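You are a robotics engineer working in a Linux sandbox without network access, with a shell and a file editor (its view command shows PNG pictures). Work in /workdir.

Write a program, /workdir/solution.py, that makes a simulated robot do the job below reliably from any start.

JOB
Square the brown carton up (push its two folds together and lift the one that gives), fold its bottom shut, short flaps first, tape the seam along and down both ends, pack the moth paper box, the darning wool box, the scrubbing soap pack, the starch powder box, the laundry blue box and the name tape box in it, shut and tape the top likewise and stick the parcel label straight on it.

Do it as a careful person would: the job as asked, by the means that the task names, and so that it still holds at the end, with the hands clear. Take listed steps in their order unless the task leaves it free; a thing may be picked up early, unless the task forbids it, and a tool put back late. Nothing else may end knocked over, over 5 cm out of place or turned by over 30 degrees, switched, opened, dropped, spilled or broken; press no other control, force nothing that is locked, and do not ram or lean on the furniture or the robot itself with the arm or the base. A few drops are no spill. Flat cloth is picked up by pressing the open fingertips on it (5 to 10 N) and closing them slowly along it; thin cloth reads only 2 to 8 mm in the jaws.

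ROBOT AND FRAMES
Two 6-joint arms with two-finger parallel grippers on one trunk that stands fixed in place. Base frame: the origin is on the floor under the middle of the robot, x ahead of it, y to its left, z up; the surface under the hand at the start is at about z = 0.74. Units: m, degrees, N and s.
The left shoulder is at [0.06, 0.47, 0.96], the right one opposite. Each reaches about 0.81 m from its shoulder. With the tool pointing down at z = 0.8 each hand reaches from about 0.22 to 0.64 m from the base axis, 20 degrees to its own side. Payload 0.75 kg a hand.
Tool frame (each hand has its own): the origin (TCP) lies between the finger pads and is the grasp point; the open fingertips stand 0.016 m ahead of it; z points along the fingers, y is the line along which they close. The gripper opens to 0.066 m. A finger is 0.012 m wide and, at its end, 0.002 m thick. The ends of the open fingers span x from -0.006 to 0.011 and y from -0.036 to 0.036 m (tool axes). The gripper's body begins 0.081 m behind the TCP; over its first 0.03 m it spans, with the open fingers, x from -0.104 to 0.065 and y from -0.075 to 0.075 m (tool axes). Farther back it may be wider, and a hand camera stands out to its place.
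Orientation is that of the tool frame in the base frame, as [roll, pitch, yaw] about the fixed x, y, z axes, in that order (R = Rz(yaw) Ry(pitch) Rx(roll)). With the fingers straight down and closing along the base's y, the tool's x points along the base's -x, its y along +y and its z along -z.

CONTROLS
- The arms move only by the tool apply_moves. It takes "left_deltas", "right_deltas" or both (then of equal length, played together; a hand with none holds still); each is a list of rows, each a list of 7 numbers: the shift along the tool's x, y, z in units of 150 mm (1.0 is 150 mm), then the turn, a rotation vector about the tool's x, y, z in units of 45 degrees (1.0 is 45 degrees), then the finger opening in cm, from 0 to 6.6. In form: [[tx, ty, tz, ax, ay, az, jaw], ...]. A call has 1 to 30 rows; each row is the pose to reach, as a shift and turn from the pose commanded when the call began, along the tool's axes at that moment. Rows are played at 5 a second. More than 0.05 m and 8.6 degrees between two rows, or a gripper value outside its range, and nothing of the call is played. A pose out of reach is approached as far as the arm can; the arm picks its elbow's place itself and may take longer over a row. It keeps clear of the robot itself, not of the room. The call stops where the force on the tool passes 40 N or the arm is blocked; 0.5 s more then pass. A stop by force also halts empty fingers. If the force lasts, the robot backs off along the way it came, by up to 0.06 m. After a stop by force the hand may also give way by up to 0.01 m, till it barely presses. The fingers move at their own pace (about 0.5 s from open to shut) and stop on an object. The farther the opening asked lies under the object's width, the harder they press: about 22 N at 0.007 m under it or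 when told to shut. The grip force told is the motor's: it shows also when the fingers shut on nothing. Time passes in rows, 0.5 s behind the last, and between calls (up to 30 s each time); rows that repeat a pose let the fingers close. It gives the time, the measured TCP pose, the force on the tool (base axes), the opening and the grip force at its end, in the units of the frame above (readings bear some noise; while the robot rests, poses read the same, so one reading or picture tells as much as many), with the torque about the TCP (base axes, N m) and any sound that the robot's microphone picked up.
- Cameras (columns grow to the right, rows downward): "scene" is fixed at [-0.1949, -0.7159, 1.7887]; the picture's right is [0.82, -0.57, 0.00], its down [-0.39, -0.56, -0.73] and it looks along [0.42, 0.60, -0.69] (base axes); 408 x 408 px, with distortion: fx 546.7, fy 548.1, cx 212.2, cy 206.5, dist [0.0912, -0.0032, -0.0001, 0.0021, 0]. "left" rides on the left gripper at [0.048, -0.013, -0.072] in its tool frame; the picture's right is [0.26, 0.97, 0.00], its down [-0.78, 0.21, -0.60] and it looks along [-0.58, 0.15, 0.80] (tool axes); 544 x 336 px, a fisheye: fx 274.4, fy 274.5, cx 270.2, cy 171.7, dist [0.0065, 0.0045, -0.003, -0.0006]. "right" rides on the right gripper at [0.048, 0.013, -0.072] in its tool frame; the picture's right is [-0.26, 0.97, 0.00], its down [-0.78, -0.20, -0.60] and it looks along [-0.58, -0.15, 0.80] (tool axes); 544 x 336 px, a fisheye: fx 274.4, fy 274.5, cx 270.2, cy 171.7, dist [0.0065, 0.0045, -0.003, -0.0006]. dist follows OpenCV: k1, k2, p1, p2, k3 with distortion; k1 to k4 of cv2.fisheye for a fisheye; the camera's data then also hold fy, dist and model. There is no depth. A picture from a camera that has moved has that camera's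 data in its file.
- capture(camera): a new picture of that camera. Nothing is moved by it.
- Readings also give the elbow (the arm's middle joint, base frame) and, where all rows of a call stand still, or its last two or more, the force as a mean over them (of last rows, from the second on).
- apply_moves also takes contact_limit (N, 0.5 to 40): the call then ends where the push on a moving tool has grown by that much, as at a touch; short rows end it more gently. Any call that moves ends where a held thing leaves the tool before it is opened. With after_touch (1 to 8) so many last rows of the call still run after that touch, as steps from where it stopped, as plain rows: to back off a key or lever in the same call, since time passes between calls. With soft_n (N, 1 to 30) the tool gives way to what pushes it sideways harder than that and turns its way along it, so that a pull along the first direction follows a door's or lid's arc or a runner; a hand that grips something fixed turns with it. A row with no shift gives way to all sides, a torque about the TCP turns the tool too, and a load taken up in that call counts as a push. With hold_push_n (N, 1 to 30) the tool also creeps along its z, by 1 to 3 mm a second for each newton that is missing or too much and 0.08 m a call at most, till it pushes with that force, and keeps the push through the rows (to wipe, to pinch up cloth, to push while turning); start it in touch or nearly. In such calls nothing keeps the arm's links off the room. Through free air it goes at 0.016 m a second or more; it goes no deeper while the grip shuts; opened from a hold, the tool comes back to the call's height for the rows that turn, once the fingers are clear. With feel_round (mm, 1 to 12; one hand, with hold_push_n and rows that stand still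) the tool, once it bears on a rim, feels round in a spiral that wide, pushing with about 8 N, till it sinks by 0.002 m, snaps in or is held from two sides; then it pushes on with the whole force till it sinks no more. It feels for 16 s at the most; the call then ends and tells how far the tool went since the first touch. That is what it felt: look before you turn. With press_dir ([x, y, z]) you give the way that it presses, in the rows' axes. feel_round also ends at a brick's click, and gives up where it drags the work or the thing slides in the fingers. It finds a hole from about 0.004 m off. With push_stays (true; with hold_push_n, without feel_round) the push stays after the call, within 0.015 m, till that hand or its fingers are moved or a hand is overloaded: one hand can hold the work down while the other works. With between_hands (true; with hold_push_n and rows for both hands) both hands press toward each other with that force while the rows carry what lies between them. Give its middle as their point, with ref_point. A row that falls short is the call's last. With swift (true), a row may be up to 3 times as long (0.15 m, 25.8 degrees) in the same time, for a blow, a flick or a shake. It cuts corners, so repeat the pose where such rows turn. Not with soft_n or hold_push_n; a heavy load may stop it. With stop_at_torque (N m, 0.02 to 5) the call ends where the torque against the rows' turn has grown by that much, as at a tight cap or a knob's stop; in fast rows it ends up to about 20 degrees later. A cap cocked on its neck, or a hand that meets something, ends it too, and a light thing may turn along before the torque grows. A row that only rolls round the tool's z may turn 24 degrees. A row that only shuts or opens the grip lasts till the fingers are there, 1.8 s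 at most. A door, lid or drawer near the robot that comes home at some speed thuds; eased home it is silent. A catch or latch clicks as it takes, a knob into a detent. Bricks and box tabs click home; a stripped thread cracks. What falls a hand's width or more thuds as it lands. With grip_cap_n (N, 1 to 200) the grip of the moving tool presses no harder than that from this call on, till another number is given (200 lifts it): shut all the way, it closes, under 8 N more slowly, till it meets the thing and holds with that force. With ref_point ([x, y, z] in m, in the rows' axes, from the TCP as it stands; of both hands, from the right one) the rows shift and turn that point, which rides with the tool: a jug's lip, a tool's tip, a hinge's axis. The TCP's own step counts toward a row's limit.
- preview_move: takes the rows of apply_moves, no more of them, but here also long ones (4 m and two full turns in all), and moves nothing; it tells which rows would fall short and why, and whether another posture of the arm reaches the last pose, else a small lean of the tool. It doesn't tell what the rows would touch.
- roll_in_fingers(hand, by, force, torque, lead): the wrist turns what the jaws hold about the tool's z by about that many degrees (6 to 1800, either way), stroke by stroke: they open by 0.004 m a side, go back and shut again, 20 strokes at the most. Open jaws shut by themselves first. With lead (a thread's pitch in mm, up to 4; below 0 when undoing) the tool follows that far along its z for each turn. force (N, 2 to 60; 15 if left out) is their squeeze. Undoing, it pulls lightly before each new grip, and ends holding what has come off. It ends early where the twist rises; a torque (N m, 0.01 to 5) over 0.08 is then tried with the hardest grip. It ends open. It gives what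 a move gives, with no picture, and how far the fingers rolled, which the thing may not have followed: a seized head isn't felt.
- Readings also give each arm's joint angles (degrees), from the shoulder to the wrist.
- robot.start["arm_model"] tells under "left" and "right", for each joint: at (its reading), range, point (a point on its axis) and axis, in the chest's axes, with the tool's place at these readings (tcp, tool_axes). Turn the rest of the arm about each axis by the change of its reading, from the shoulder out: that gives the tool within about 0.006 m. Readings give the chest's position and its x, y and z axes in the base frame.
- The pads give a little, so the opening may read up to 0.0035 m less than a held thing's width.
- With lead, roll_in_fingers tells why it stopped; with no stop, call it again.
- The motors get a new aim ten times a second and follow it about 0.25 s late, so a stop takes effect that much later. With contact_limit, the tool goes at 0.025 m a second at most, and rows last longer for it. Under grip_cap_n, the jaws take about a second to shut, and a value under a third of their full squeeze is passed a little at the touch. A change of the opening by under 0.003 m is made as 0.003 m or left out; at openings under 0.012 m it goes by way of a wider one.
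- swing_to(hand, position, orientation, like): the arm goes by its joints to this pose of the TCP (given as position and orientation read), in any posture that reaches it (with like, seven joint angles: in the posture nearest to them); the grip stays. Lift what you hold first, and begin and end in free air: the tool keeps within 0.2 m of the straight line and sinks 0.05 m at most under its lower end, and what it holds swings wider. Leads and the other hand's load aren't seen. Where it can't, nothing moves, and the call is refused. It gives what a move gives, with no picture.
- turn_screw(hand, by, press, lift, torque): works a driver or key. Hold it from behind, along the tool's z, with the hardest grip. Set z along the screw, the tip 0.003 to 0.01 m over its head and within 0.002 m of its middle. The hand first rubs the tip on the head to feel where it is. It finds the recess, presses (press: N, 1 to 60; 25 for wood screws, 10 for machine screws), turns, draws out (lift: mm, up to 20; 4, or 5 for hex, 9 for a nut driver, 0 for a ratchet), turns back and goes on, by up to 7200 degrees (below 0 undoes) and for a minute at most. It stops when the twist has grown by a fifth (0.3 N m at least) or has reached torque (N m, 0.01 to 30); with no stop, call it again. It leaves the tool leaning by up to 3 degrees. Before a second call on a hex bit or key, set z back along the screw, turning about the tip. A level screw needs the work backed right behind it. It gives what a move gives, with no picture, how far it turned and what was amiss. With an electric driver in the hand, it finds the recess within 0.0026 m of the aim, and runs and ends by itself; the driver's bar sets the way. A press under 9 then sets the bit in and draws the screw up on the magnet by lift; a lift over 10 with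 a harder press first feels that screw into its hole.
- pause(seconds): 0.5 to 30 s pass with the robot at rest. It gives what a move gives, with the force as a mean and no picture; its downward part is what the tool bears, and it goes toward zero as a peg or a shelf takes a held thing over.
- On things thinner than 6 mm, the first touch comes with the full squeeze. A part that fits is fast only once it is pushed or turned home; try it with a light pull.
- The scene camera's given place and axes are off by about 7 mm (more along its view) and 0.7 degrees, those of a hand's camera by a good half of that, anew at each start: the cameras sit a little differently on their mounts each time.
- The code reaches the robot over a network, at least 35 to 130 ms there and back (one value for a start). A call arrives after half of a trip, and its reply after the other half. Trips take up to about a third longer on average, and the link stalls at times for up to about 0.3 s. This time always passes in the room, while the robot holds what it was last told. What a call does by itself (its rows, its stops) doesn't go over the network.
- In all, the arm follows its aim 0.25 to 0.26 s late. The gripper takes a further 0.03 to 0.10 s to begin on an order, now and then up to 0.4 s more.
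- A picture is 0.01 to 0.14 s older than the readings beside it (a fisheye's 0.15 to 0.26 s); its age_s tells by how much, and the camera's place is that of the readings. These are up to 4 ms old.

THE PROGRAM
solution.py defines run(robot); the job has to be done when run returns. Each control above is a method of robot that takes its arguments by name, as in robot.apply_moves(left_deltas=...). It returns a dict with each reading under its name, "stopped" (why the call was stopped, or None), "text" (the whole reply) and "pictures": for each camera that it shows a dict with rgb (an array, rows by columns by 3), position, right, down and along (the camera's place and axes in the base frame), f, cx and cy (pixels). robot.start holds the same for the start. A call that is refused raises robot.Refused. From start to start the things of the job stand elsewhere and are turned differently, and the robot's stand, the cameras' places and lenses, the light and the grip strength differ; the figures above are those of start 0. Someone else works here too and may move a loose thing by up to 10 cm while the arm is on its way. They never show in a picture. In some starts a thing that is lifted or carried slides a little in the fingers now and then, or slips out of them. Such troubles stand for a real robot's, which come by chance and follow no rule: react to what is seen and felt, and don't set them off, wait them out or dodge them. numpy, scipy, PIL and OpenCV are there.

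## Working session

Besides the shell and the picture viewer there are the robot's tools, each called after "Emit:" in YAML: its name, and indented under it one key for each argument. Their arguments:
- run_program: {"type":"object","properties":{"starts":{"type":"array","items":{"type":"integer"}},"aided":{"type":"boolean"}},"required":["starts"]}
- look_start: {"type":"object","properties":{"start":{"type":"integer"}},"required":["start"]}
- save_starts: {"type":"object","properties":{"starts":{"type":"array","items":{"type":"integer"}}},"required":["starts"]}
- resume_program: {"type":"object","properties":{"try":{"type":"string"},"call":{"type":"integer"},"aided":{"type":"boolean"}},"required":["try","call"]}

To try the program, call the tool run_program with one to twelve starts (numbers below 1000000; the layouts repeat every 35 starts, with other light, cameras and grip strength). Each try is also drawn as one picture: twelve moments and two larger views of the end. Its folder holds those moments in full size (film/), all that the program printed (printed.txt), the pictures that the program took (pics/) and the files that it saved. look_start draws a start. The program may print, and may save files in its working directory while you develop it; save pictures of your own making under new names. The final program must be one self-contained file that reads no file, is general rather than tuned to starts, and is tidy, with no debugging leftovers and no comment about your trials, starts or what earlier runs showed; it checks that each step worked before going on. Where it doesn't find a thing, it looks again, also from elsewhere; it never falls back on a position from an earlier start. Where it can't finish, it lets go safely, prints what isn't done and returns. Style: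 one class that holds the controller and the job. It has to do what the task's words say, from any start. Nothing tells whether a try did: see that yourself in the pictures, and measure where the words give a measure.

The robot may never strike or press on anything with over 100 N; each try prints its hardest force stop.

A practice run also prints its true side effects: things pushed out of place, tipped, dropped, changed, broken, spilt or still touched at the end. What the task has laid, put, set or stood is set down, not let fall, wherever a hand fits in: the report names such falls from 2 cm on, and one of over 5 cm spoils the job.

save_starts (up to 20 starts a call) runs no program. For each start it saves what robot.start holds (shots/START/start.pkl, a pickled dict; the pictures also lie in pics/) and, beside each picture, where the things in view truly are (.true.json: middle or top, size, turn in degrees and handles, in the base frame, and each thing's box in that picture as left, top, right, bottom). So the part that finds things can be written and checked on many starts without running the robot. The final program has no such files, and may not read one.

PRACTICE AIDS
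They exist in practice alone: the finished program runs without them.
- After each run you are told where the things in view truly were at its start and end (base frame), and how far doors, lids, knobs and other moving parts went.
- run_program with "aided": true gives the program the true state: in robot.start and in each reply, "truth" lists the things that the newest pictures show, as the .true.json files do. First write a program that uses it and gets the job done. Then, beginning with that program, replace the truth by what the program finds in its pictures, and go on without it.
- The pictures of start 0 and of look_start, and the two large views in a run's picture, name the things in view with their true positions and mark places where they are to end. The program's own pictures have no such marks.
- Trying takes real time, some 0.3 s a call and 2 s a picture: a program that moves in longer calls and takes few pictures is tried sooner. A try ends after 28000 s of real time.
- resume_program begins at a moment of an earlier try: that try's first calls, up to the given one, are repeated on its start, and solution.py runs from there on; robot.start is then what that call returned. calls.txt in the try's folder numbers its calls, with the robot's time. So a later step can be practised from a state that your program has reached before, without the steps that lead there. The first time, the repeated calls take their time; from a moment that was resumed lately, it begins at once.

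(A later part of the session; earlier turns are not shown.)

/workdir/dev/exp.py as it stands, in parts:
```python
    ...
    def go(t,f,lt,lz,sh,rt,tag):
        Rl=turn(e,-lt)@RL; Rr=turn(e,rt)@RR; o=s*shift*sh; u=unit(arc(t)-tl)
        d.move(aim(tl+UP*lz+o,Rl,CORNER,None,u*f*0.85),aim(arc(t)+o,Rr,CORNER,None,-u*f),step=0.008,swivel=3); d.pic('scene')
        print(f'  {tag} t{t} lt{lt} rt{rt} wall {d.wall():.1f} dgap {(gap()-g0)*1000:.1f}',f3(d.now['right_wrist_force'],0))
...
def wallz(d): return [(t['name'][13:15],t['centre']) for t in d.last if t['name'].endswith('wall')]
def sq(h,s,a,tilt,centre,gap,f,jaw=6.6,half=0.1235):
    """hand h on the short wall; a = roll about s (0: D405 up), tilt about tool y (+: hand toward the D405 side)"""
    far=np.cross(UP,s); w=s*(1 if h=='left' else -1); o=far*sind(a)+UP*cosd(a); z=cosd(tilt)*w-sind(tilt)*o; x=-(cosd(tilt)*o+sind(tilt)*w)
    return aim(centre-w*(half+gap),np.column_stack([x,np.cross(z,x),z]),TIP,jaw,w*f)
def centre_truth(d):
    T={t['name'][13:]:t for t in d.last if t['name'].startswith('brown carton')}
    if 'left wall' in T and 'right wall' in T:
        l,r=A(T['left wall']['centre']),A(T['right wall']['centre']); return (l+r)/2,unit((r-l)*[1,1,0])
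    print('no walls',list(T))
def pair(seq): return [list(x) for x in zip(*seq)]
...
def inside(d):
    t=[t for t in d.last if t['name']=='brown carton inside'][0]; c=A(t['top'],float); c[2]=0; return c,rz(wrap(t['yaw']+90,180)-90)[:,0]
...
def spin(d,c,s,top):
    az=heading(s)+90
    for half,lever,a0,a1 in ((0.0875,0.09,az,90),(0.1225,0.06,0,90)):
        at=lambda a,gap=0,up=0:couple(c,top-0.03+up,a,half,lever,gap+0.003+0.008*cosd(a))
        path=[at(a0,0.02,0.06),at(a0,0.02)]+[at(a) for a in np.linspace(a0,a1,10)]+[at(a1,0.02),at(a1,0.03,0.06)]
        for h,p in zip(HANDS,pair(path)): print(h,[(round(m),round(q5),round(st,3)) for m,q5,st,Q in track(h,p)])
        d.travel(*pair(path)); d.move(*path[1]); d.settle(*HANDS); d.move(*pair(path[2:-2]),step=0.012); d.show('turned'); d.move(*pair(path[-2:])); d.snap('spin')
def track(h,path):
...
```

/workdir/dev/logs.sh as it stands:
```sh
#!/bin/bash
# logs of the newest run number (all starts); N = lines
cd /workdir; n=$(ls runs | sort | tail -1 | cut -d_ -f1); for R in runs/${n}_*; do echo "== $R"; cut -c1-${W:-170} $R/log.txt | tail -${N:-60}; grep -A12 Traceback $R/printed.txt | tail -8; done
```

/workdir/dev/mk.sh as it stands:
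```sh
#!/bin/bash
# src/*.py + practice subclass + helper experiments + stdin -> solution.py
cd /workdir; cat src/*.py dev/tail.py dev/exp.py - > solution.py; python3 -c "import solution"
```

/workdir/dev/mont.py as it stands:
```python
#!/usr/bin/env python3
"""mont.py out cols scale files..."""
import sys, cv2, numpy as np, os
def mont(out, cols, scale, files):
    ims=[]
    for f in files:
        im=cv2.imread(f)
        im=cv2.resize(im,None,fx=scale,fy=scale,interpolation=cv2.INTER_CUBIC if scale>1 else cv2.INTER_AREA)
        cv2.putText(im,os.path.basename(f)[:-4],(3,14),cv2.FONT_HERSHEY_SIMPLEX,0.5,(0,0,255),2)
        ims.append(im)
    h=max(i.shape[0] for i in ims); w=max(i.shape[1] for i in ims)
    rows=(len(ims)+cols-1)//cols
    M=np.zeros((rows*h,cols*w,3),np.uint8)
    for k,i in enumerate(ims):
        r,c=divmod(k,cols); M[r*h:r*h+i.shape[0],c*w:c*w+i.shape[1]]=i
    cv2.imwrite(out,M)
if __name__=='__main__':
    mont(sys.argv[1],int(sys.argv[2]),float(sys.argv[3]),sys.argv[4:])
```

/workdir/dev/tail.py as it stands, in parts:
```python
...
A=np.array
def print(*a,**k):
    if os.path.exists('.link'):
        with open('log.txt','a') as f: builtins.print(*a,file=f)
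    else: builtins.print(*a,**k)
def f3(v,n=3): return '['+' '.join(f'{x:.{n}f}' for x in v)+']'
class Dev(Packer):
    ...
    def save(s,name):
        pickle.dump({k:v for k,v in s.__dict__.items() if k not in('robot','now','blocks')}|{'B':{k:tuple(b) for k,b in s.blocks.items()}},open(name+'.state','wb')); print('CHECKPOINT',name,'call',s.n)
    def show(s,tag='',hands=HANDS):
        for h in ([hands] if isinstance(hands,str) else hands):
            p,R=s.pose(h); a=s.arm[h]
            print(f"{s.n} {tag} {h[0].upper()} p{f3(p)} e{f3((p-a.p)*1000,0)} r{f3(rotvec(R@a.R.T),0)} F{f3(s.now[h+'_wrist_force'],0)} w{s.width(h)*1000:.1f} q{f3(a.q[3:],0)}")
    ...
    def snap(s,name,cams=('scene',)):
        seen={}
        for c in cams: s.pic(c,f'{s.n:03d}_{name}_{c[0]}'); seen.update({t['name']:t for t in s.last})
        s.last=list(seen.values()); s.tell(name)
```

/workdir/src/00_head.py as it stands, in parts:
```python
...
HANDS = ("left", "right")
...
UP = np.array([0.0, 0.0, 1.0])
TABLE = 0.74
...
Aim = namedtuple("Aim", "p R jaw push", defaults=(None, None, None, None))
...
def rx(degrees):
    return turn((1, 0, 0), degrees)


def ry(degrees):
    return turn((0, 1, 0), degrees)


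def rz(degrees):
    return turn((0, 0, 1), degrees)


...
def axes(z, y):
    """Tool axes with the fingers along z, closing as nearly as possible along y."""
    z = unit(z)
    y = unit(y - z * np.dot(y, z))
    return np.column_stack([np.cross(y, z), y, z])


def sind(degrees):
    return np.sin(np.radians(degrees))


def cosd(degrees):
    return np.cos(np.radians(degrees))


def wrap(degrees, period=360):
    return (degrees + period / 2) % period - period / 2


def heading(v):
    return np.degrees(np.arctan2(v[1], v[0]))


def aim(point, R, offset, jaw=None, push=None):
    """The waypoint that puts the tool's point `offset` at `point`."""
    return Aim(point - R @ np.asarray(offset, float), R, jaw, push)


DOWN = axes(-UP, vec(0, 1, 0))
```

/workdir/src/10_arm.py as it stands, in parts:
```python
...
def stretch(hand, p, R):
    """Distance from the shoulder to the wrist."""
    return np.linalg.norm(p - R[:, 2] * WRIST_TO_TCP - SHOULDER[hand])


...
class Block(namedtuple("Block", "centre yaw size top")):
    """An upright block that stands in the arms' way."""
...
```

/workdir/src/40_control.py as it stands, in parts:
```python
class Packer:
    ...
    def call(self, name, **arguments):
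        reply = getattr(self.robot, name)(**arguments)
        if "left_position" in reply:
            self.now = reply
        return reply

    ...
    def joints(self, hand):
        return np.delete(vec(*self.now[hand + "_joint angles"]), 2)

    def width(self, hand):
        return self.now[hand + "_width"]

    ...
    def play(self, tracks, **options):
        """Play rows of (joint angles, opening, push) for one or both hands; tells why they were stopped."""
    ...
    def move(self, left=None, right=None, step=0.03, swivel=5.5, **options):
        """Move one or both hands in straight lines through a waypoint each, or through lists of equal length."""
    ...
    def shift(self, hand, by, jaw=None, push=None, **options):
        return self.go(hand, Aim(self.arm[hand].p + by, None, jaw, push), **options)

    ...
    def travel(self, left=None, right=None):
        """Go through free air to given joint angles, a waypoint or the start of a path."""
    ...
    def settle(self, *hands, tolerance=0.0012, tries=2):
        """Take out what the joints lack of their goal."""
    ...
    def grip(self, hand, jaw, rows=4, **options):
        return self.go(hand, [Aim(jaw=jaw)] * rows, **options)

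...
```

View /workdir/tmp/m.png

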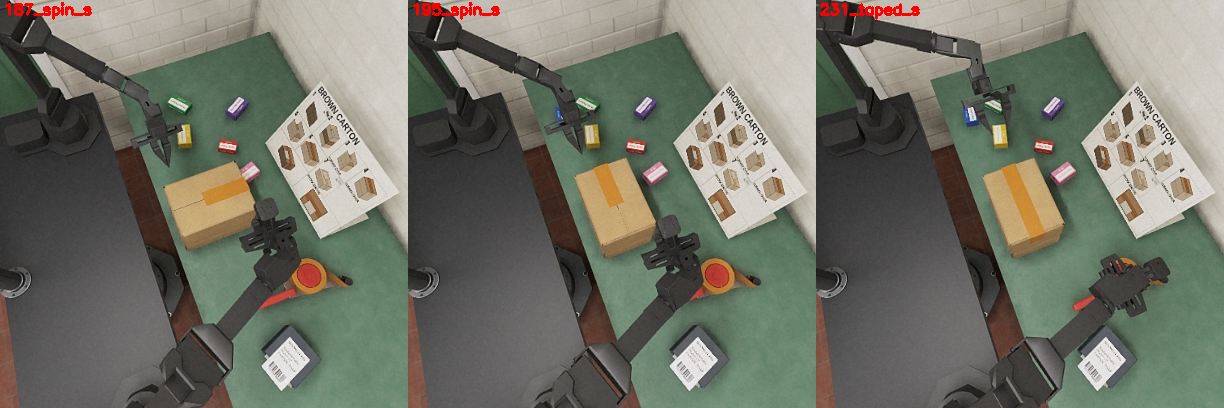

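```bash
cd /workdir
cat >> dev/exp.py <<'E'
def roll(d,c,s,c2,s2,a0,a1,hold,height,t0,t1,F=13,jaw=4.5):
    """hold = (far, up) from the wall centre at the start; height(u) of the wall centre"""
    yaw=wrap(heading(s2)-heading(s))
    def at(u,lift,gap,f):
        b=(a1-a0)*u; ss=rz(yaw*u)@s; far=np.cross(UP,ss); cc=c+(c2-c)*u; cc[2]=TABLE+height(90*u)+lift
        H=cc+hold[0]*(far*cosd(b)-UP*sind(b))+hold[1]*(UP*cosd(b)+far*sind(b))
        return [sq(h,ss,a0+b,t0+(t1-t0)*u,H,gap,f,jaw) for h in HANDS]
    turn_=[at(u,0.015,0,F) for u in np.linspace(0,1,10)]; path=pair([at(0,0.08,0.04,0),at(0,0,0.02,0)]+turn_+[at(1,0,0,0),at(1,0,0.03,0)])
    for h,p in zip(HANDS,path): print(h,[(round(m),round(q5),round(float(st),3)) for m,q5,st,Q in track(h,p)])
    d.travel(*path); d.move(*at(0,0,0.02,0)); d.settle(*HANDS)
    d.move(*at(0,0,0,0),step=0.008); d.move(*at(0,0,0,F)); d.show('hold')
    d.move(*pair(turn_),step=0.015); d.snap('turned'); print(wallz(d))
    d.move(*at(1,0,0,F),step=0.005); d.show('down'); d.move(*at(1,0,0,0)); d.move(*at(1,0,0.03,0),step=0.01); d.move(*at(1,0.1,0.06,0)); d.snap('free'); print(wallz(d))
def flare_aim(c,w,z0,back,ang,f=0,lean=45,depth=0.02,r=0.085,half=0.0835,gap=0):
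    """the finger's side bears on the inside of the top edge of the flap whose inside faces w"""
    z=-back*sind(lean)-UP*cosd(lean); R=axes(z,np.cross(UP,back)); u=UP*cosd(ang)-w*sind(ang); P=c-w*half; P[2]=z0
    k=np.clip((ang-25)/40,0,1); edge=P+r*u+z*depth/cosd(lean)+w*(0.004+0.42*depth/cosd(lean)+gap)
    face=P+0.065*u+0.003*(w*cosd(ang)+UP*sind(ang))
    return aim(edge+k*(face-edge),R,TIP,0,f*(-w*cosd(ang)*0.6-UP*max(sind(ang),0.3)))
def flare(d,c,s,z0,top=80,hold=2):
    n=np.cross(UP,s); both=lambda a,f=0,**k:[flare_aim(c,-n,z0,-s,a,f,**k),flare_aim(c,n,z0,s,a,f,**k)]
    path=[both(a,6*(a>0)) for a in range(0,top+1,10)]; P=pair([both(0,r=0.15,gap=0.012),both(0,gap=0.012)]+path)
    for h,p in zip(HANDS,P): print(h,[(round(m),round(q5),round(float(st),3)) for m,q5,st,Q in track(h,p)])
    d.travel(*P); d.move(*both(0,gap=0.012)); d.settle(*HANDS); d.snap('in')
    d.move(*pair(path),step=0.012); d.call('pause',seconds=hold); d.snap('out'); d.show()
    d.move(*pair([both(a) for a in range(top-10,9,-10)]+[both(10,r=0.15)]),step=0.015); d.snap('flared')
E
dev/mk.sh <<'E'
def run(robot):
    d=Dev(robot,'052_start5/taped'); c=A([0.404,0.003,0]); s=rz(-90)[:,0]
    c2=A([0.39,0.015,0])
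    roll(d,c,s,c2,s,0,-90,(0.05,0),lambda b:0.136*cosd(b)+0.0885*sind(b),10,0); d.save('lying')
    c,s=centre_truth(d) or (c2,s); c[2]=0; print(c,heading(s))
    roll(d,c,s,A([0.40,0.015,0]),rz(-90)[:,0],90,0,(0.03,0.05),lambda b:0.0885*cosd(b)+0.057*sind(b),0,15); d.save('upright')
    c,s=inside(d); print(c,heading(s),[t for t in d.last if 'top flap' in t['name'] or 'inside' in t['name']])
    flare(d,c,s,0.848); d.save('flared')
E
```

```text
(no output)
```

Emit:
resume_program:
  try: "052_start5"
  call: 231
  aided: true

```text
start 5: the program crashed; ended at 443 s after 17 calls; force stops 0; side effects: none; picture: runs/053_start5/film.png
truly, at the start (base frame, m): brown carton middle [0.403, 0.074, 0.742], turned -79.0 degrees; moth paper box middle [0.477, 0.498, 0.752], turned 127.0 degrees; brown carton inside top [0.359, 0.066, 0.828], turned -79.0 degrees; darning wool box middle [0.687, 0.393, 0.755], turned 31.0 degrees; scrubbing soap pack middle [0.443, 0.347, 0.757], turned 75.0 degrees; starch powder box middle [0.604, 0.106, 0.759], turned -163.0 degrees; laundry blue box middle [0.366, 0.48, 0.755], turned -98.0 degrees; name tape box middle [0.585, 0.244, 0.753], turned 147.0 degrees; parcel label middle [0.446, -0.499, 0.815], turned -71.0 degrees; brown carton front bottom flap middle [0.311, 0.057, 0.742], turned to 0.0 degrees (shut 90.0, open 0.0); brown carton left bottom flap middle [0.308, 0.092, 0.749], turned to 0.0 degrees (shut 90.0, open 0.0); brown carton back bottom flap middle [0.342, -0.11, 0.752], turned to 0.0 degrees (shut 90.0, open 0.0); brown carton left wall middle [0.396, 0.109, 0.749], turned to 2.0 degrees (shut 90.0, open 0.0); brown carton back wall middle [0.434, -0.093, 0.752], turned to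 178.0 degrees (shut 90.0, open 0.0); brown carton left top flap middle [0.485, 0.125, 0.749], turned to 0.0 degrees (shut 90.0, open 0.0); brown carton front top flap middle [0.495, 0.092, 0.742], turned to 0.0 degrees (shut 90.0, open 0.0)
truly, at the end (base frame, m): brown carton middle [0.405, 0.018, 0.915], turned 84.0 degrees; darning wool box middle [0.687, 0.393, 0.755], turned 31.0 degrees; scrubbing soap pack middle [0.443, 0.347, 0.757], turned 75.0 degrees; starch powder box middle [0.604, 0.106, 0.759], turned -163.0 degrees; laundry blue box middle [0.366, 0.48, 0.755], turned -98.0 degrees; name tape box middle [0.585, 0.244, 0.753], turned 147.0 degrees; parcel label middle [0.446, -0.499, 0.815], turned -71.0 degrees; brown carton left wall middle [0.391, -0.103, 0.829], turned to 90.1 degrees (shut 90.0, open 0.0); brown carton left top flap middle [0.481, -0.113, 0.829], turned to 0.0 degrees (shut 90.0, open 0.0); brown carton left bottom flap middle [0.35, -0.055, 0.828], turned to 90.0 degrees (shut 90.0, open 0.0); brown carton front top flap middle [0.498, 0.008, 0.915], turned to 0.3 degrees (shut 90.0, open 0.0); brown carton front bottom flap middle [0.355, 0.024, 0.872], turned to 90.3 degrees (shut 90.0, open 0.0); brown carton back bottom flap middle [0.355, 0.023, 0.785], turned to 90.1 degrees (shut 90.0, open 0.0); brown carton back wall middle [0.405, 0.018, 0.742], turned to 89.9 degrees (shut 90.0, open 0.0); brown carton back top flap middle [0.498, 0.007, 0.742], turned to 0.8 degrees (shut 90.0, open 0.0); brown carton right bottom flap middle [0.367, 0.101, 0.829], turned to 90.0 degrees (shut 90.0, open 0.0)
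truly, parts that move: brown carton front bottom flap turns from 90 (shut) to 0 (open) degrees: 0 at the start, 0 to 90.3 on the way, 90.3 at the end; brown carton left bottom flap turns from 90 (shut) to 0 (open) degrees: 0 at the start, 0 to 90 on the way, 90 at the end; brown carton back bottom flap turns from 90 (shut) to 0 (open) degrees: 0 at the start, 0 to 90.3 on the way, 90.1 at the end; brown carton left wall turns from 90 (shut) to 0 (open) degrees: 2 at the start, 2 to 90.1 on the way, 90.1 at the end; brown carton back wall turns from 90 (shut) to 0 (open) degrees: 178 at the start, 89.9 to 178 on the way, 89.9 at the end; brown carton left top flap turns from 90 (shut) to 0 (open) degrees: 0 at the start, 0 to 0 on the way, 0 at the end; brown carton front top flap turns from 90 (shut) to 0 (open) degrees: 0 at the start, 0 to 0.4 on the way, 0.3 at the end; brown carton right wall turns from 90 (shut) to 0 (open) degrees: 90.1 at the start, 90.1 to 90.1 on the way, 90.1 at the end
Traceback (most recent call last):
  File "solution.py", line 732, in run
    roll(d,c,s,A([0.40,0.015,0]),rz(-90)[:,0],90,0,(0.03,0.05),lambda b:0.0885*cosd(b)+0.057*sind(b),0,15); d.save('upright')
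    ~~~~^^^^^^^^^^^^^^^^^^^^^^^^^^^^^^^^^^^^^^^^^^^^^^^^^^^^^^^^^^^^^^^^^^^^^^^^^^^^^^^^^^^^^^^^^^^^^^^^^^
  File "solution.py", line 710, in roll
    d.travel(*path); d.move(*at(0,0,0.02,0)); d.settle(*HANDS)
    ~~~~~~~~^^^^^^^
  File "solution.py", line 412, in travel
    self.follow(hand, track or [target])
    ~~~~~~~~~~~^^^^^^^^^^^^^^^^^^^^^^^^^
  File "solution.py", line 418, in follow
    raise Failed(f"the {hand} arm was held up on its way: {stopped}")
<run_path>.Failed: the left arm was held up on its way: out of reach
```

```bash
cd /workdir; W=400 dev/logs.sh; R=runs/$(ls runs | tail -1); python3 dev/mont.py tmp/m.png 4 0.8 $R/*_s.png
```

```text
== runs/053_start5
left [(-75, 70, 0.416), (20, 70, 0.416)]
right [(-74, 70, 0.418), (22, 70, 0.418)]
240 hold L p[0.453 0.138 0.881] e[-1 -4 0] r[-0 1 -0] F[-2 11 1] w45.2 q[-81 -71 37]
240 hold R p[0.451 -0.132 0.882] e[-3 4 1] r[-0 0 0] F[-2 -11 1] w44.7 q[-81 -70 37]
   T turned C[0.400 0.018 0.923] yaw85.0 tilt179 frbo=90 frto=0 lebo=90 leto=0 lewa=90 ribo=90 rito=-0 riwa=90
[('le', [0.389, -0.104, 0.837]), ('ri', [0.412, 0.139, 0.835])]
243 down L p[0.383 0.150 0.883] e[-5 -5 5] r[-1 0 -1] F[-4 14 6] w44.4 q[-72 -83 -69]
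243 down R p[0.384 -0.121 0.885] e[-4 4 7] r[1 -0 1] F[-3 -14 8] w43.8 q[-68 -81 -68]
   T free C[0.405 0.018 0.915] yaw84.0 tilt180 frbo=90 frto=0 lebo=90 leto=0 lewa=90 ribo=90 rito=-0 riwa=90
[('le', [0.391, -0.103, 0.829]), ('ri', [0.418, 0.139, 0.828])]
CHECKPOINT lying call 247
[0.4045 0.018  0.    ] 83.63382377536675
left [(-82, 65, 0.865), (-49, 65, 0.865)]
right [(-43, 66, 0.936), (-116, 66, 0.936)]
  !! 247 left LIMIT [72 60 26 106 -154 18] REACH
  >> 248 left hand out of reach, approached as far as the arm can: row 9 (row 9: joint 5 at its end (1 is at the shoulder); short by 0.008 m and 4.0 degrees)
  File "solution.py", line 732, in run
    roll(d,c,s,A([0.40,0.015,0]),rz(-90)[:,0],90,0,(0.03,0.05),lambda b:0.0885*cosd(b)+0.057*sind(b),0,15); d.save('upright')
    ~~~~^^^^^^^^^^^^^^^^^^^^^^^^^^^^^^^^^^^^^^^^^^^^^^^^^^^^^^^^^^^^^^^^^^^^^^^^^^^^^^^^^^^^^^^^^^^^^^^^^^
  File "solution.py", line 710, in roll
    d.travel(*path); d.move(*at(0,0,0.02,0)); d.settle(*HANDS)
    ~~~~~~~~^^^^^^^
  File "solution.py", line 412, in travel
    self.follow(hand, track or [target])
```

View /workdir/tmp/m.png

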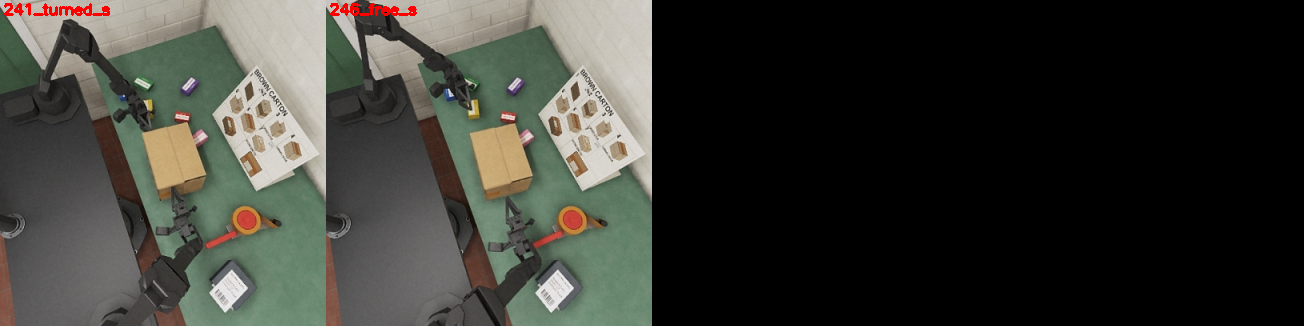

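```bash
cd /workdir; dev/mk.sh <<'E'
def run(robot):
    d=Dev(robot,'053_start5/lying'); c=A([0.4045,0.018,0]); s=rz(-96.4)[:,0]
    roll(d,c,s,A([0.40,0.015,0]),rz(-90)[:,0],90,0,(0.03,0.05),lambda b:0.0885*cosd(b)+0.057*sind(b),0,15); d.save('upright')
    c,s=inside(d); print(c,heading(s),[t for t in d.last if 'top flap' in t['name'] or 'inside' in t['name']][:2])
    flare(d,c,s,0.848); d.save('flared')
E
```

```text
(no output)
```

Emit:
resume_program:
  try: "053_start5"
  call: 247
  aided: true

```text
start 5: the program ran to its end; ended at 494 s after 25 calls; force stops 0; side effects: none; picture: runs/054_start5/film.png
truly, at the start (base frame, m): brown carton middle [0.403, 0.074, 0.742], turned -79.0 degrees; moth paper box middle [0.477, 0.498, 0.752], turned 127.0 degrees; brown carton inside top [0.359, 0.066, 0.828], turned -79.0 degrees; darning wool box middle [0.687, 0.393, 0.755], turned 31.0 degrees; scrubbing soap pack middle [0.443, 0.347, 0.757], turned 75.0 degrees; starch powder box middle [0.604, 0.106, 0.759], turned -163.0 degrees; laundry blue box middle [0.366, 0.48, 0.755], turned -98.0 degrees; name tape box middle [0.585, 0.244, 0.753], turned 147.0 degrees; parcel label middle [0.446, -0.499, 0.815], turned -71.0 degrees; brown carton front bottom flap middle [0.311, 0.057, 0.742], turned to 0.0 degrees (shut 90.0, open 0.0); brown carton left bottom flap middle [0.308, 0.092, 0.749], turned to 0.0 degrees (shut 90.0, open 0.0); brown carton back bottom flap middle [0.342, -0.11, 0.752], turned to 0.0 degrees (shut 90.0, open 0.0); brown carton left wall middle [0.396, 0.109, 0.749], turned to 2.0 degrees (shut 90.0, open 0.0); brown carton back wall middle [0.434, -0.093, 0.752], turned to 178.0 degrees (shut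 90.0, open 0.0); brown carton left top flap middle [0.485, 0.125, 0.749], turned to 0.0 degrees (shut 90.0, open 0.0); brown carton front top flap middle [0.495, 0.092, 0.742], turned to 0.0 degrees (shut 90.0, open 0.0)
truly, at the end (base frame, m): brown carton middle [0.339, 0.002, 0.792], turned 94.0 degrees; moth paper box middle [0.477, 0.498, 0.752], turned 127.0 degrees; brown carton inside top [0.426, 0.007, 0.748], turned 94.0 degrees; darning wool box middle [0.687, 0.393, 0.755], turned 31.0 degrees; scrubbing soap pack middle [0.443, 0.347, 0.757], turned 75.0 degrees; starch powder box middle [0.606, 0.106, 0.759], turned -164.0 degrees; laundry blue box middle [0.366, 0.48, 0.755], turned -98.0 degrees; name tape box middle [0.585, 0.244, 0.753], turned 147.0 degrees; parcel label middle [0.446, -0.499, 0.815], turned -71.0 degrees; brown carton front top flap middle [0.313, 0.0, 0.877], turned to -37.1 degrees (shut 90.0, open 0.0); brown carton back top flap middle [0.538, 0.014, 0.878], turned to -36.4 degrees (shut 90.0, open 0.0); brown carton right top flap middle [0.418, 0.129, 0.882], turned to -0.0 degrees (shut 90.0, open 0.0); brown carton left top flap middle [0.433, -0.114, 0.882], turned to 0.0 degrees (shut 90.0, open 0.0); brown carton back wall middle [0.512, 0.012, 0.792], turned to 89.9 degrees (shut 90.0, open 0.0); brown carton right wall middle [0.418, 0.129, 0.792], turned to 90.1 degrees (shut 90.0, open 0.0); brown carton left wall middle [0.433, -0.114, 0.792], turned to 90.1 degrees (shut 90.0, open 0.0)
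truly, parts that move: brown carton front bottom flap turns from 90 (shut) to 0 (open) degrees: 0 at the start, 0 to 90.3 on the way, 90.2 at the end; brown carton left bottom flap turns from 90 (shut) to 0 (open) degrees: 0 at the start, 0 to 90 on the way, 90 at the end; brown carton back bottom flap turns from 90 (shut) to 0 (open) degrees: 0 at the start, 0 to 90.1 on the way, 90.1 at the end; brown carton left wall turns from 90 (shut) to 0 (open) degrees: 2 at the start, 2 to 90.1 on the way, 90.1 at the end; brown carton back wall turns from 90 (shut) to 0 (open) degrees: 178 at the start, 89.9 to 178 on the way, 89.9 at the end; brown carton left top flap turns from 90 (shut) to 0 (open) degrees: 0 at the start, 0 to 0 on the way, 0 at the end; brown carton front top flap turns from 90 (shut) to 0 (open) degrees: 0 at the start, -70.3 to 0.4 on the way, -37.1 at the end; brown carton right bottom flap turns from 90 (shut) to 0 (open) degrees: 90 at the start, 90 to 90 on the way, 90 at the end
```

```bash
cd /workdir; W=500 dev/logs.sh; R=runs/$(ls runs | tail -1); python3 dev/mont.py tmp/m.png 3 1 $R/*_s.png
```

```text
== runs/054_start5
left [(12, 68, 0.436), (18, 68, 0.436)]
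right [(13, 66, 0.375), (26, 66, 0.375)]
254 hold L p[0.450 0.147 0.878] e[-3 -6 -0] r[0 0 -0] F[-1 11 2] w45.2 q[-82 -85 125]
254 hold R p[0.420 -0.120 0.879] e[-2 5 0] r[0 0 -0] F[-3 -11 3] w44.7 q[-63 -78 112]
   T turned C[0.323 0.019 0.807] yaw86.0 tilt93 frto=0 in[0.407 0.013 0.757] y86 lebo=90 leto=0 lewa=90 ribo=90 rito=-0 riwa=90
[('le', [0.401, -0.109, 0.8]), ('ri', [0.418, 0.134, 0.803])]
257 down L p[0.339 0.148 0.833] e[-11 -5 -1] r[0 0 -2] F[-4 14 2] w45.8 q[-73 -69 18]
257 down R p[0.354 -0.122 0.838] e[4 2 4] r[1 -0 -1] F[-1 -15 7] w44.9 q[-69 -67 19]
   T free C[0.331 0.020 0.792] yaw86.0 tilt90 bato=1 frto=0 in[0.417 0.014 0.748] y86 lebo=90 leto=0 lewa=90 ribo=90 rito=-0 riwa=90
[('le', [0.409, -0.108, 0.792]), ('ri', [0.427, 0.135, 0.792])]
CHECKPOINT upright call 261
[0.417 0.014 0.   ] -94.0 [{'name': 'brown carton inside', 'top': [0.417, 0.014, 0.748], 'size': [0.228, 0.158], 'yaw': 86.0}, {'name': 'brown carton left top flap', 'centre': [0.409, -0.108, 0.882], 'handles': [[0.409, -0.108, 0.917]], 'moves': 'turns', 'axis': [-1.0, 0.08, 0.0], 'pivot': [0.409, -0.108, 0.839], 'now': 0.0, 'shut_open': [90.0, 0.0]}]
left [(4, 55, 0.604), (4, 55, 0.604)]
right [(43, 19, 0.485), (34, 19, 0.485)]
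   T in C[0.331 0.020 0.792] yaw86.0 tilt90 bato=1 bawa=90 frbo=90 frto=0 leto=0 lewa=90 rito=-0 riwa=90
  !! 267 left REACH
   T out C[0.325 0.011 0.792] yaw89.0 tilt90 babo=90 bato=-69 bawa=90 frbo=90 frto=-70 in[0.411 0.010 0.748] y89 leto=0 rito=-0
270  L p[0.559 0.013 0.869] e[-3 -5 -3] r[-0 -0 -1] F[-5 3 5] w0.0 q[-138 -69 -72]
270  R p[0.275 0.010 0.873] e[6 -1 2] r[0 -0 -1] F[3 -0 7] w0.0 q[-108 -19 -90]
  !! 270 left REACH
   T flared C[0.339 0.002 0.792] yaw94.0 tilt90 bato=-36 bawa=90 frto=-37 in[0.426 0.007 0.748] y94 leto=0 lewa=90 rito=-0 riwa=90
CHECKPOINT flared call 272
```

View /workdir/tmp/m.png

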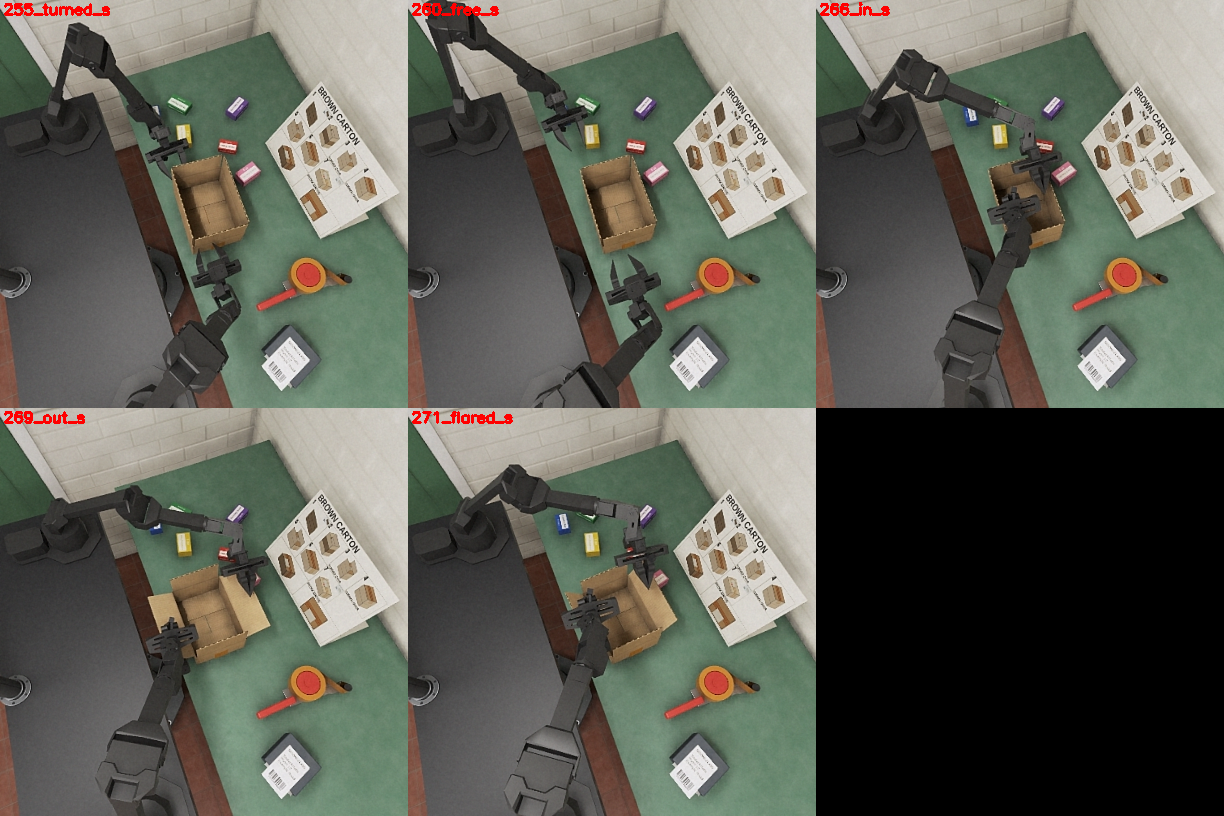

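```bash
cd /workdir
cat >> dev/exp.py <<'E'
def carry(d,c,s,c2,s2,z=0.822,tilt=18,F=11,lift=0.004):
    yaw=wrap(heading(s2)-heading(s))
    def at(u,up,gap,f): return [sq(h,rz(yaw*u)@s,0,tilt,c+(c2-c)*u+UP*(z+up),gap,f,6.6) for h in HANDS]
    path=pair([at(0,0.08,0.04,0),at(0,0,0.02,0),at(1,0,0,0)])
    d.travel(*path); d.move(*at(0,0,0.02,0)); d.settle(*HANDS); d.move(*at(0,0,0,0),step=0.008); d.move(*at(0,0,0,F))
    d.move(*pair([at(0,lift,0,F),at(1,lift,0,F),at(1,0,0,F)]),step=0.01); d.show('carried'); d.move(*at(1,0,0,0)); d.move(*at(1,0,0.03,0),step=0.01); d.move(*at(1,0.1,0.06,0)); d.snap('carried')
ITEMS=['moth paper box','darning wool box','scrubbing soap pack','starch powder box','laundry blue box','name tape box']
def ok(h,path): return max(min(m/10,(q5-5)/10,(0.597-st)/0.01) for m,q5,st,Q in track(h,path))
def grasp(size,lam,off,depth=0.016):
    R=ry(-lam)@DOWN; return A([-off,0,size[2]/2-depth])-R@A(TIP),R
def held(G,centre,F,jaw=None): return Aim(centre+F@G[0],F@G[1],jaw)
def take(d,h,G,centre,F,size,cap=10):
    a=lambda up,j:held(G,centre+up*UP,F,j); j=min(6.6,size[1]*100+2)
    d.travel(**{h:[a(0.08,j),a(0,j)]}); d.go(h,a(0.035,j)); d.settle(h); d.go(h,a(0,j),step=0.01); d.settle(h); d.grip(h,0,7,grip_cap_n=cap); w=d.width(h)
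    d.go(h,a(0.1,0),step=0.02); print('  took w %.1f %.1f of %.1f'%(w*1000,d.width(h)*1000,size[1]*1000),f3(d.now[h+'_wrist_force'],1))
def bring(d,name,to,yaw):
    t=d.T[name]; c=A(t['centre']); size=t['size']; best=None
    for h in HANDS:
      for k in (0,180):
        for lam in range(-45,46,15):
          for th in (0,-10,10,-20,20):
            F=rz(t['yaw']+k); p,R=grasp(size,lam,0); tip=p+R@A(TIP); R=rx(th)@R; G=(tip-R@A(TIP),R); to_=A([*to,c[2]+0.002])
            for F2 in (rz(yaw),rz(yaw+180)):
                if stretch(h,*held(G,c+0.08*UP,F)[:2])<0.59 and stretch(h,*held(G,to_,F2)[:2])<0.59:
                    cost=abs(lam)+3*abs(th)+(h=='right')*30+(lam<-30)*50+0.05*abs(wrap(heading(F[:,0])-heading(F2[:,0])))
                    if (best is None or cost<best[0]) and min(ok(h,[held(G,c+0.08*UP,F),held(G,c,F)]),ok(h,[held(G,to_+0.08*UP,F2),held(G,to_,F2)]))>0.5: best=(cost,h,G,F,F2,to_,lam,th)
    _,h,G,F,F2,to_,lam,th=best; print('bring',name,h,lam,th); take(d,h,G,c,F,size)
    d.travel(**{h:[held(G,to_+0.08*UP,F2),held(G,to_,F2)]}); d.go(h,held(G,to_,F2),step=0.012); d.grip(h,6.6,3); d.shift(h,0.08*UP); d.snap('brought',[h]); print(d.T[name])
SLOTS=[(0.05,-1,0.748,22,0.02),(-0.05,-1,0.748,8,-0.02),(0.05,1,0.748,22,0.02),(-0.05,1,0.748,8,-0.02),(0,-1,0.778,15,0),(0,1,0.786,15,0)]
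def pack(d,k,c,s,th=20):
    name=ITEMS[k]; col,row,floor,lam,off=SLOTS[k]; t=d.T[name]; size=t['size']; G=grasp(size,lam,off); n=np.cross(UP,s); h='left'
    def options(): t=d.T[name]; return max((ok(h,[held(G,A(t['centre'])+0.08*UP,F),held(G,A(t['centre']),F)]),i,F) for i,F in enumerate((rz(t['yaw']),rz(t['yaw']+180))))
    if options()[0]<0.5: bring(d,name,(0.42,0.36) if k>2 else (0.55,0.42),-60)
    _,_,F=options(); take(d,h,G,A(d.T[name]['centre']),F,size)
    def at(a,b,z,tilt): return held(G,c+a*s+b*row*n+z*UP,rz(heading(s))@rx(tilt*row))
    z=floor+0.003+size[1]/2*sind(th)+size[2]/2*cosd(th)
    path=[at(off-0.07,0,0.98,0),at(off-0.02,0.01,0.965,5),at(off,0.025,0.9,15),at(col,0.04,z+0.04,th),at(col,0.04,z,th)]
    print(name,[(round(m),round(q5),round(float(st),3)) for m,q5,st,Q in track(h,path)])
    d.travel(left=path); d.go(h,path[1:4],step=0.015); d.settle(h); d.go(h,path[4],step=0.008); d.show('in',h); d.snap('in%d'%k,['left'])
    d.grip(h,size[1]*100+0.9,4); d.go(h,path[3:0:-1],step=0.015); d.snap('out%d'%k,['left']); c,s=inside(d); t=d.T[name]; x=A(t['centre'])-c
    print('  ->',f3([x@s*1000,x@np.cross(UP,s)*1000,x[2]*1000],0),round(wrap(t['yaw']-heading(s),180)),t['tilt']); d.go(h,path[0]); return c,s
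E
dev/mk.sh <<'E'
def run(robot):
    d=Dev(robot,'054_start5/flared'); c=A([0.426,0.007,0]); s=rz(-86)[:,0]; d.blocks['carton']=Block(c,-90,(0.26,0.3),0.93)
    carry(d,c,s,A([0.385,0.025,0]),rz(-85)[:,0]); c,s=inside(d); d.travel(right=A([0,-25,110,0,60,0.])); d.save('placed')
    d.blocks['carton']=Block(c,heading(s),(0.26,0.3),0.93)
    for k in range(6): c,s=pack(d,k,c,s)
    d.snap('packed'); d.save('packed')
E
```

```text
(no output)
```

Emit:
resume_program:
  try: "054_start5"
  call: 272
  aided: true

```text
start 5: the program crashed; ended at 542 s after 25 calls; force stops 0; side effects: post moth is still touched; picture: runs/055_start5/film.png
truly, at the start (base frame, m): brown carton middle [0.403, 0.074, 0.742], turned -79.0 degrees; moth paper box middle [0.477, 0.498, 0.752], turned 127.0 degrees; brown carton inside top [0.359, 0.066, 0.828], turned -79.0 degrees; darning wool box middle [0.687, 0.393, 0.755], turned 31.0 degrees; scrubbing soap pack middle [0.443, 0.347, 0.757], turned 75.0 degrees; starch powder box middle [0.604, 0.106, 0.759], turned -163.0 degrees; laundry blue box middle [0.366, 0.48, 0.755], turned -98.0 degrees; name tape box middle [0.585, 0.244, 0.753], turned 147.0 degrees; parcel label middle [0.446, -0.499, 0.815], turned -71.0 degrees; brown carton front bottom flap middle [0.311, 0.057, 0.742], turned to 0.0 degrees (shut 90.0, open 0.0); brown carton left bottom flap middle [0.308, 0.092, 0.749], turned to 0.0 degrees (shut 90.0, open 0.0); brown carton back bottom flap middle [0.342, -0.11, 0.752], turned to 0.0 degrees (shut 90.0, open 0.0); brown carton left wall middle [0.396, 0.109, 0.749], turned to 2.0 degrees (shut 90.0, open 0.0); brown carton back wall middle [0.434, -0.093, 0.752], turned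 to 178.0 degrees (shut 90.0, open 0.0); brown carton left top flap middle [0.485, 0.125, 0.749], turned to 0.0 degrees (shut 90.0, open 0.0); brown carton front top flap middle [0.495, 0.092, 0.742], turned to 0.0 degrees (shut 90.0, open 0.0)
truly, at the end (base frame, m): brown carton middle [0.299, 0.019, 0.792], turned 96.0 degrees; moth paper box middle [0.497, 0.427, 1.247], turned 112.0 degrees; brown carton inside top [0.386, 0.028, 0.748], turned 96.0 degrees; darning wool box middle [0.687, 0.393, 0.755], turned 31.0 degrees; scrubbing soap pack middle [0.443, 0.347, 0.757], turned 75.0 degrees; starch powder box middle [0.606, 0.106, 0.759], turned -164.0 degrees; laundry blue box middle [0.366, 0.48, 0.755], turned -98.0 degrees; name tape box middle [0.585, 0.244, 0.753], turned 147.0 degrees; parcel label middle [0.446, -0.499, 0.815], turned -71.0 degrees; label feeder middle [0.47, -0.49, 0.777], turned -71.0 degrees; red tape gun middle [0.593, -0.317, 0.769], turned 2.0 degrees; brown carton left top flap middle [0.398, -0.094, 0.882], turned to 0.0 degrees (shut 90.0, open 0.0)
truly, parts that move: brown carton front bottom flap turns from 90 (shut) to 0 (open) degrees: 0 at the start, 0 to 90.3 on the way, 90.2 at the end; brown carton left bottom flap turns from 90 (shut) to 0 (open) degrees: 0 at the start, 0 to 90 on the way, 89.9 at the end; brown carton back bottom flap turns from 90 (shut) to 0 (open) degrees: 0 at the start, 0 to 90.1 on the way, 90.1 at the end; brown carton left wall turns from 90 (shut) to 0 (open) degrees: 2 at the start, 2 to 90.1 on the way, 90.1 at the end; brown carton back wall turns from 90 (shut) to 0 (open) degrees: 178 at the start, 89.9 to 178 on the way, 89.9 at the end; brown carton left top flap turns from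 90 (shut) to 0 (open) degrees: 0 at the start, 0 to 0 on the way, 0 at the end; brown carton front top flap turns from 90 (shut) to 0 (open) degrees: 0 at the start, -70.3 to 0.3 on the way, -37 at the end; brown carton right wall turns from 90 (shut) to 0 (open) degrees: 90.1 at the start, 90.1 to 90.1 on the way, 90.1 at the end
Traceback (most recent call last):
  File "solution.py", line 772, in run
    for k in range(6): c,s=pack(d,k,c,s)
                           ~~~~^^^^^^^^^
  File "solution.py", line 765, in pack
    d.travel(left=path); d.go(h,path[1:4],step=0.015); d.settle(h); d.go(h,path[4],step=0.008); d.show('in',h); d.snap('in%d'%k,['left'])
    ~~~~~~~~^^^^^^^^^^^
  File "solution.py", line 404, in travel
    self.swing(hand, corner)
    ~~~~~~~~~~^^^^^^^^^^^^^^
  File "solution.py", line 425, in swing
    self.call("swing_to", hand=hand, position=arm.command[0].tolist(), like=np.insert(q, 2, 0).tolist(),
    ~~~~~~~~~^^^^^^^^^^^^^^^^^^^^^^^^^^^^^^^^^^^^^^^^^^^^^^^^^^^^^^^^^^^^^^^^^^^^^^^^^^^^^^^^^^^^^^^^^^^
  File "solution.py", line 472, in call
    r=Packer.call(s,name,**kw); s.n+=1; s.note(r)
  File "solution.py", line 243, in call
    reply = getattr(self.robot, name)(**arguments)
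Refused: it found no way there; nothing moved
```

```bash
cd /workdir; W=130 dev/logs.sh | grep -v 'T in'; R=runs/$(ls runs | tail -1); python3 dev/mont.py tmp/m.png 4 0.6 $R/*_in?_l.png $R/*_out?_l.png $R/*_s.png
```

```text
== runs/055_start5
281 carried L p[0.370 0.162 0.832] e[-3 -1 2] r[-1 -1 -1] F[-1 9 4] w65.5 q[-71 -64 19]
281 carried R p[0.393 -0.110 0.831] e[-4 3 2] r[0 -0 1] F[-1 -9 2] w65.8 q[-82 -64 32]
   T carried C[0.299 0.019 0.792] yaw96.0 tilt90 bato=-36 in[0.386 0.028 0.748] y96 lebo=90 leto=0 lewa=90 ribo=90 rito=-0 riwa=90
CHECKPOINT placed call 288
  took w 53.9 53.9 of 54.0 [-0.1 0.3 -2.0]
moth paper box [(21, 57, 0.525), (11, 57, 0.525)]
  File "solution.py", line 772, in run
    for k in range(6): c,s=pack(d,k,c,s)
                           ~~~~^^^^^^^^^
  File "solution.py", line 765, in pack
    d.travel(left=path); d.go(h,path[1:4],step=0.015); d.settle(h); d.go(h,path[4],step=0.008); d.show('in',h); d.snap('in%d'%k,['left'])
    ~~~~~~~~^^^^^^^^^^^
  File "solution.py", line 404, in travel
    self.swing(hand, corner)[ WARN:0@0.009] global loadsave.cpp:275 findDecoder imread_('runs/055_start5/*_in?_l.png'): can't open/read file: check file path/integrity
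Traceback (most recent call last):
  File "/workdir/dev/mont.py", line 18, in <module>
    mont(sys.argv[1],int(sys.argv[2]),float(sys.argv[3]),sys.argv[4:])
    ~~~~^^^^^^^^^^^^^^^^^^^^^^^^^^^^^^^^^^^^^^^^^^^^^^^^^^^^^^^^^^^^^^
  File "/workdir/dev/mont.py", line 8, in mont
    im=cv2.resize(im,None,fx=scale,fy=scale,interpolation=cv2.INTER_CUBIC if scale>1 else cv2.INTER_AREA)
cv2.error: OpenCV(4.12.0) /io/opencv/modules/imgproc/src/resize.cpp:4208: error: (-215:Assertion failed) !ssize.empty() in function 'resize'
```

View /workdir/tmp/m.png

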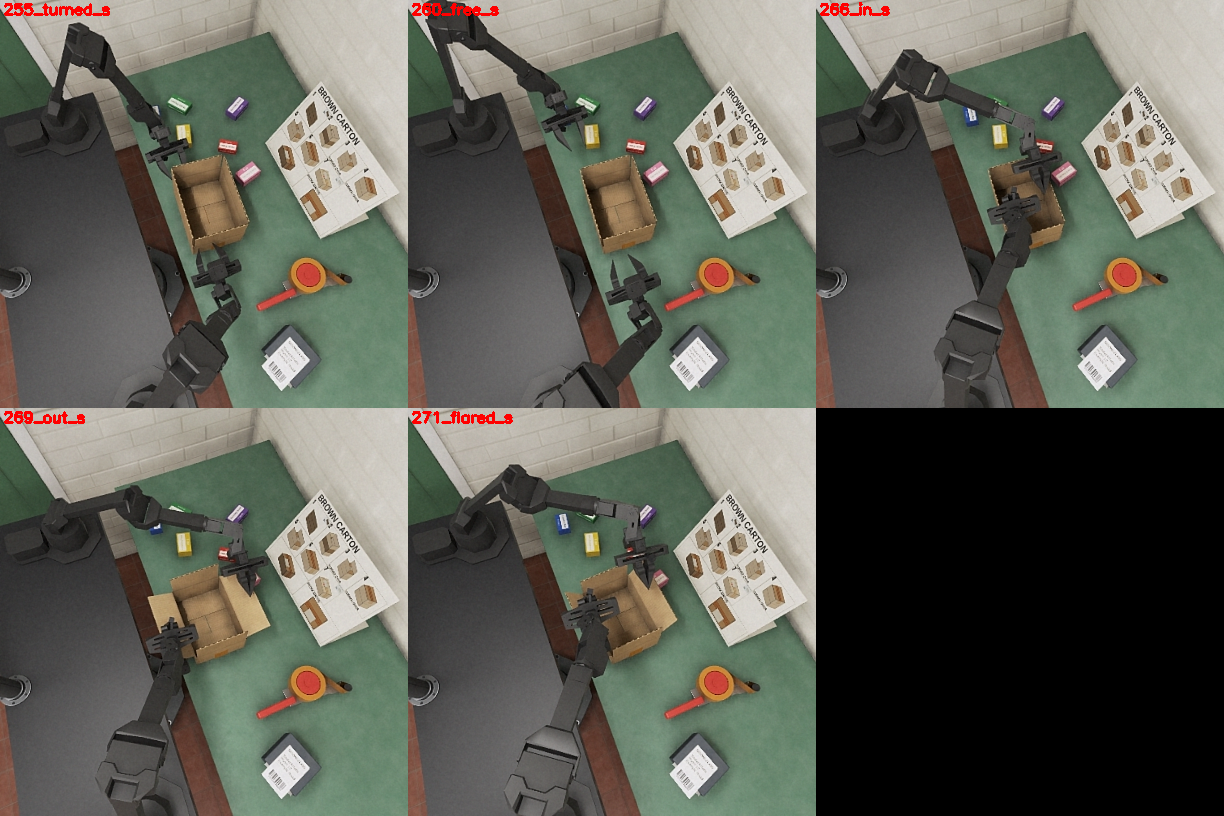

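```bash
cd /workdir; tail -4 runs/055_start5/calls.txt | cut -c1-400; dev/mk.sh <<'E'
def run(robot):
    d=Dev(robot,'055_start5/placed')
    for h in HANDS:
      for q4,q6 in ((0,0),(-90,40),(120,-100)):
        q=d.arm[h].q.copy(); sg=np.sign(q[4]); g=A([0,-25,110,q4,sg*28,q6.__float__()]); d.travel(**{h:g})
        for k in range(2):
            tr=[g*[1,1,1,1,0,1]+A([0,0,0,0,sg*x,0]) for x in (20,12,4,-4,-12,-20,-28)]
            st=d.play({h:[(q,6.6,ZERO) for q in tr]}); print(h,st,f3(tr[-1],0),f3(d.joints(h),0)); 
            d.arm[h].q=d.joints(h); g=d.arm[h].q.copy(); sg=np.sign(g[4])
E
```

```text
293 534.0 s apply_moves
294 537.0 s apply_moves
295 538.6 s apply_moves
296 541.5 s apply_moves
```

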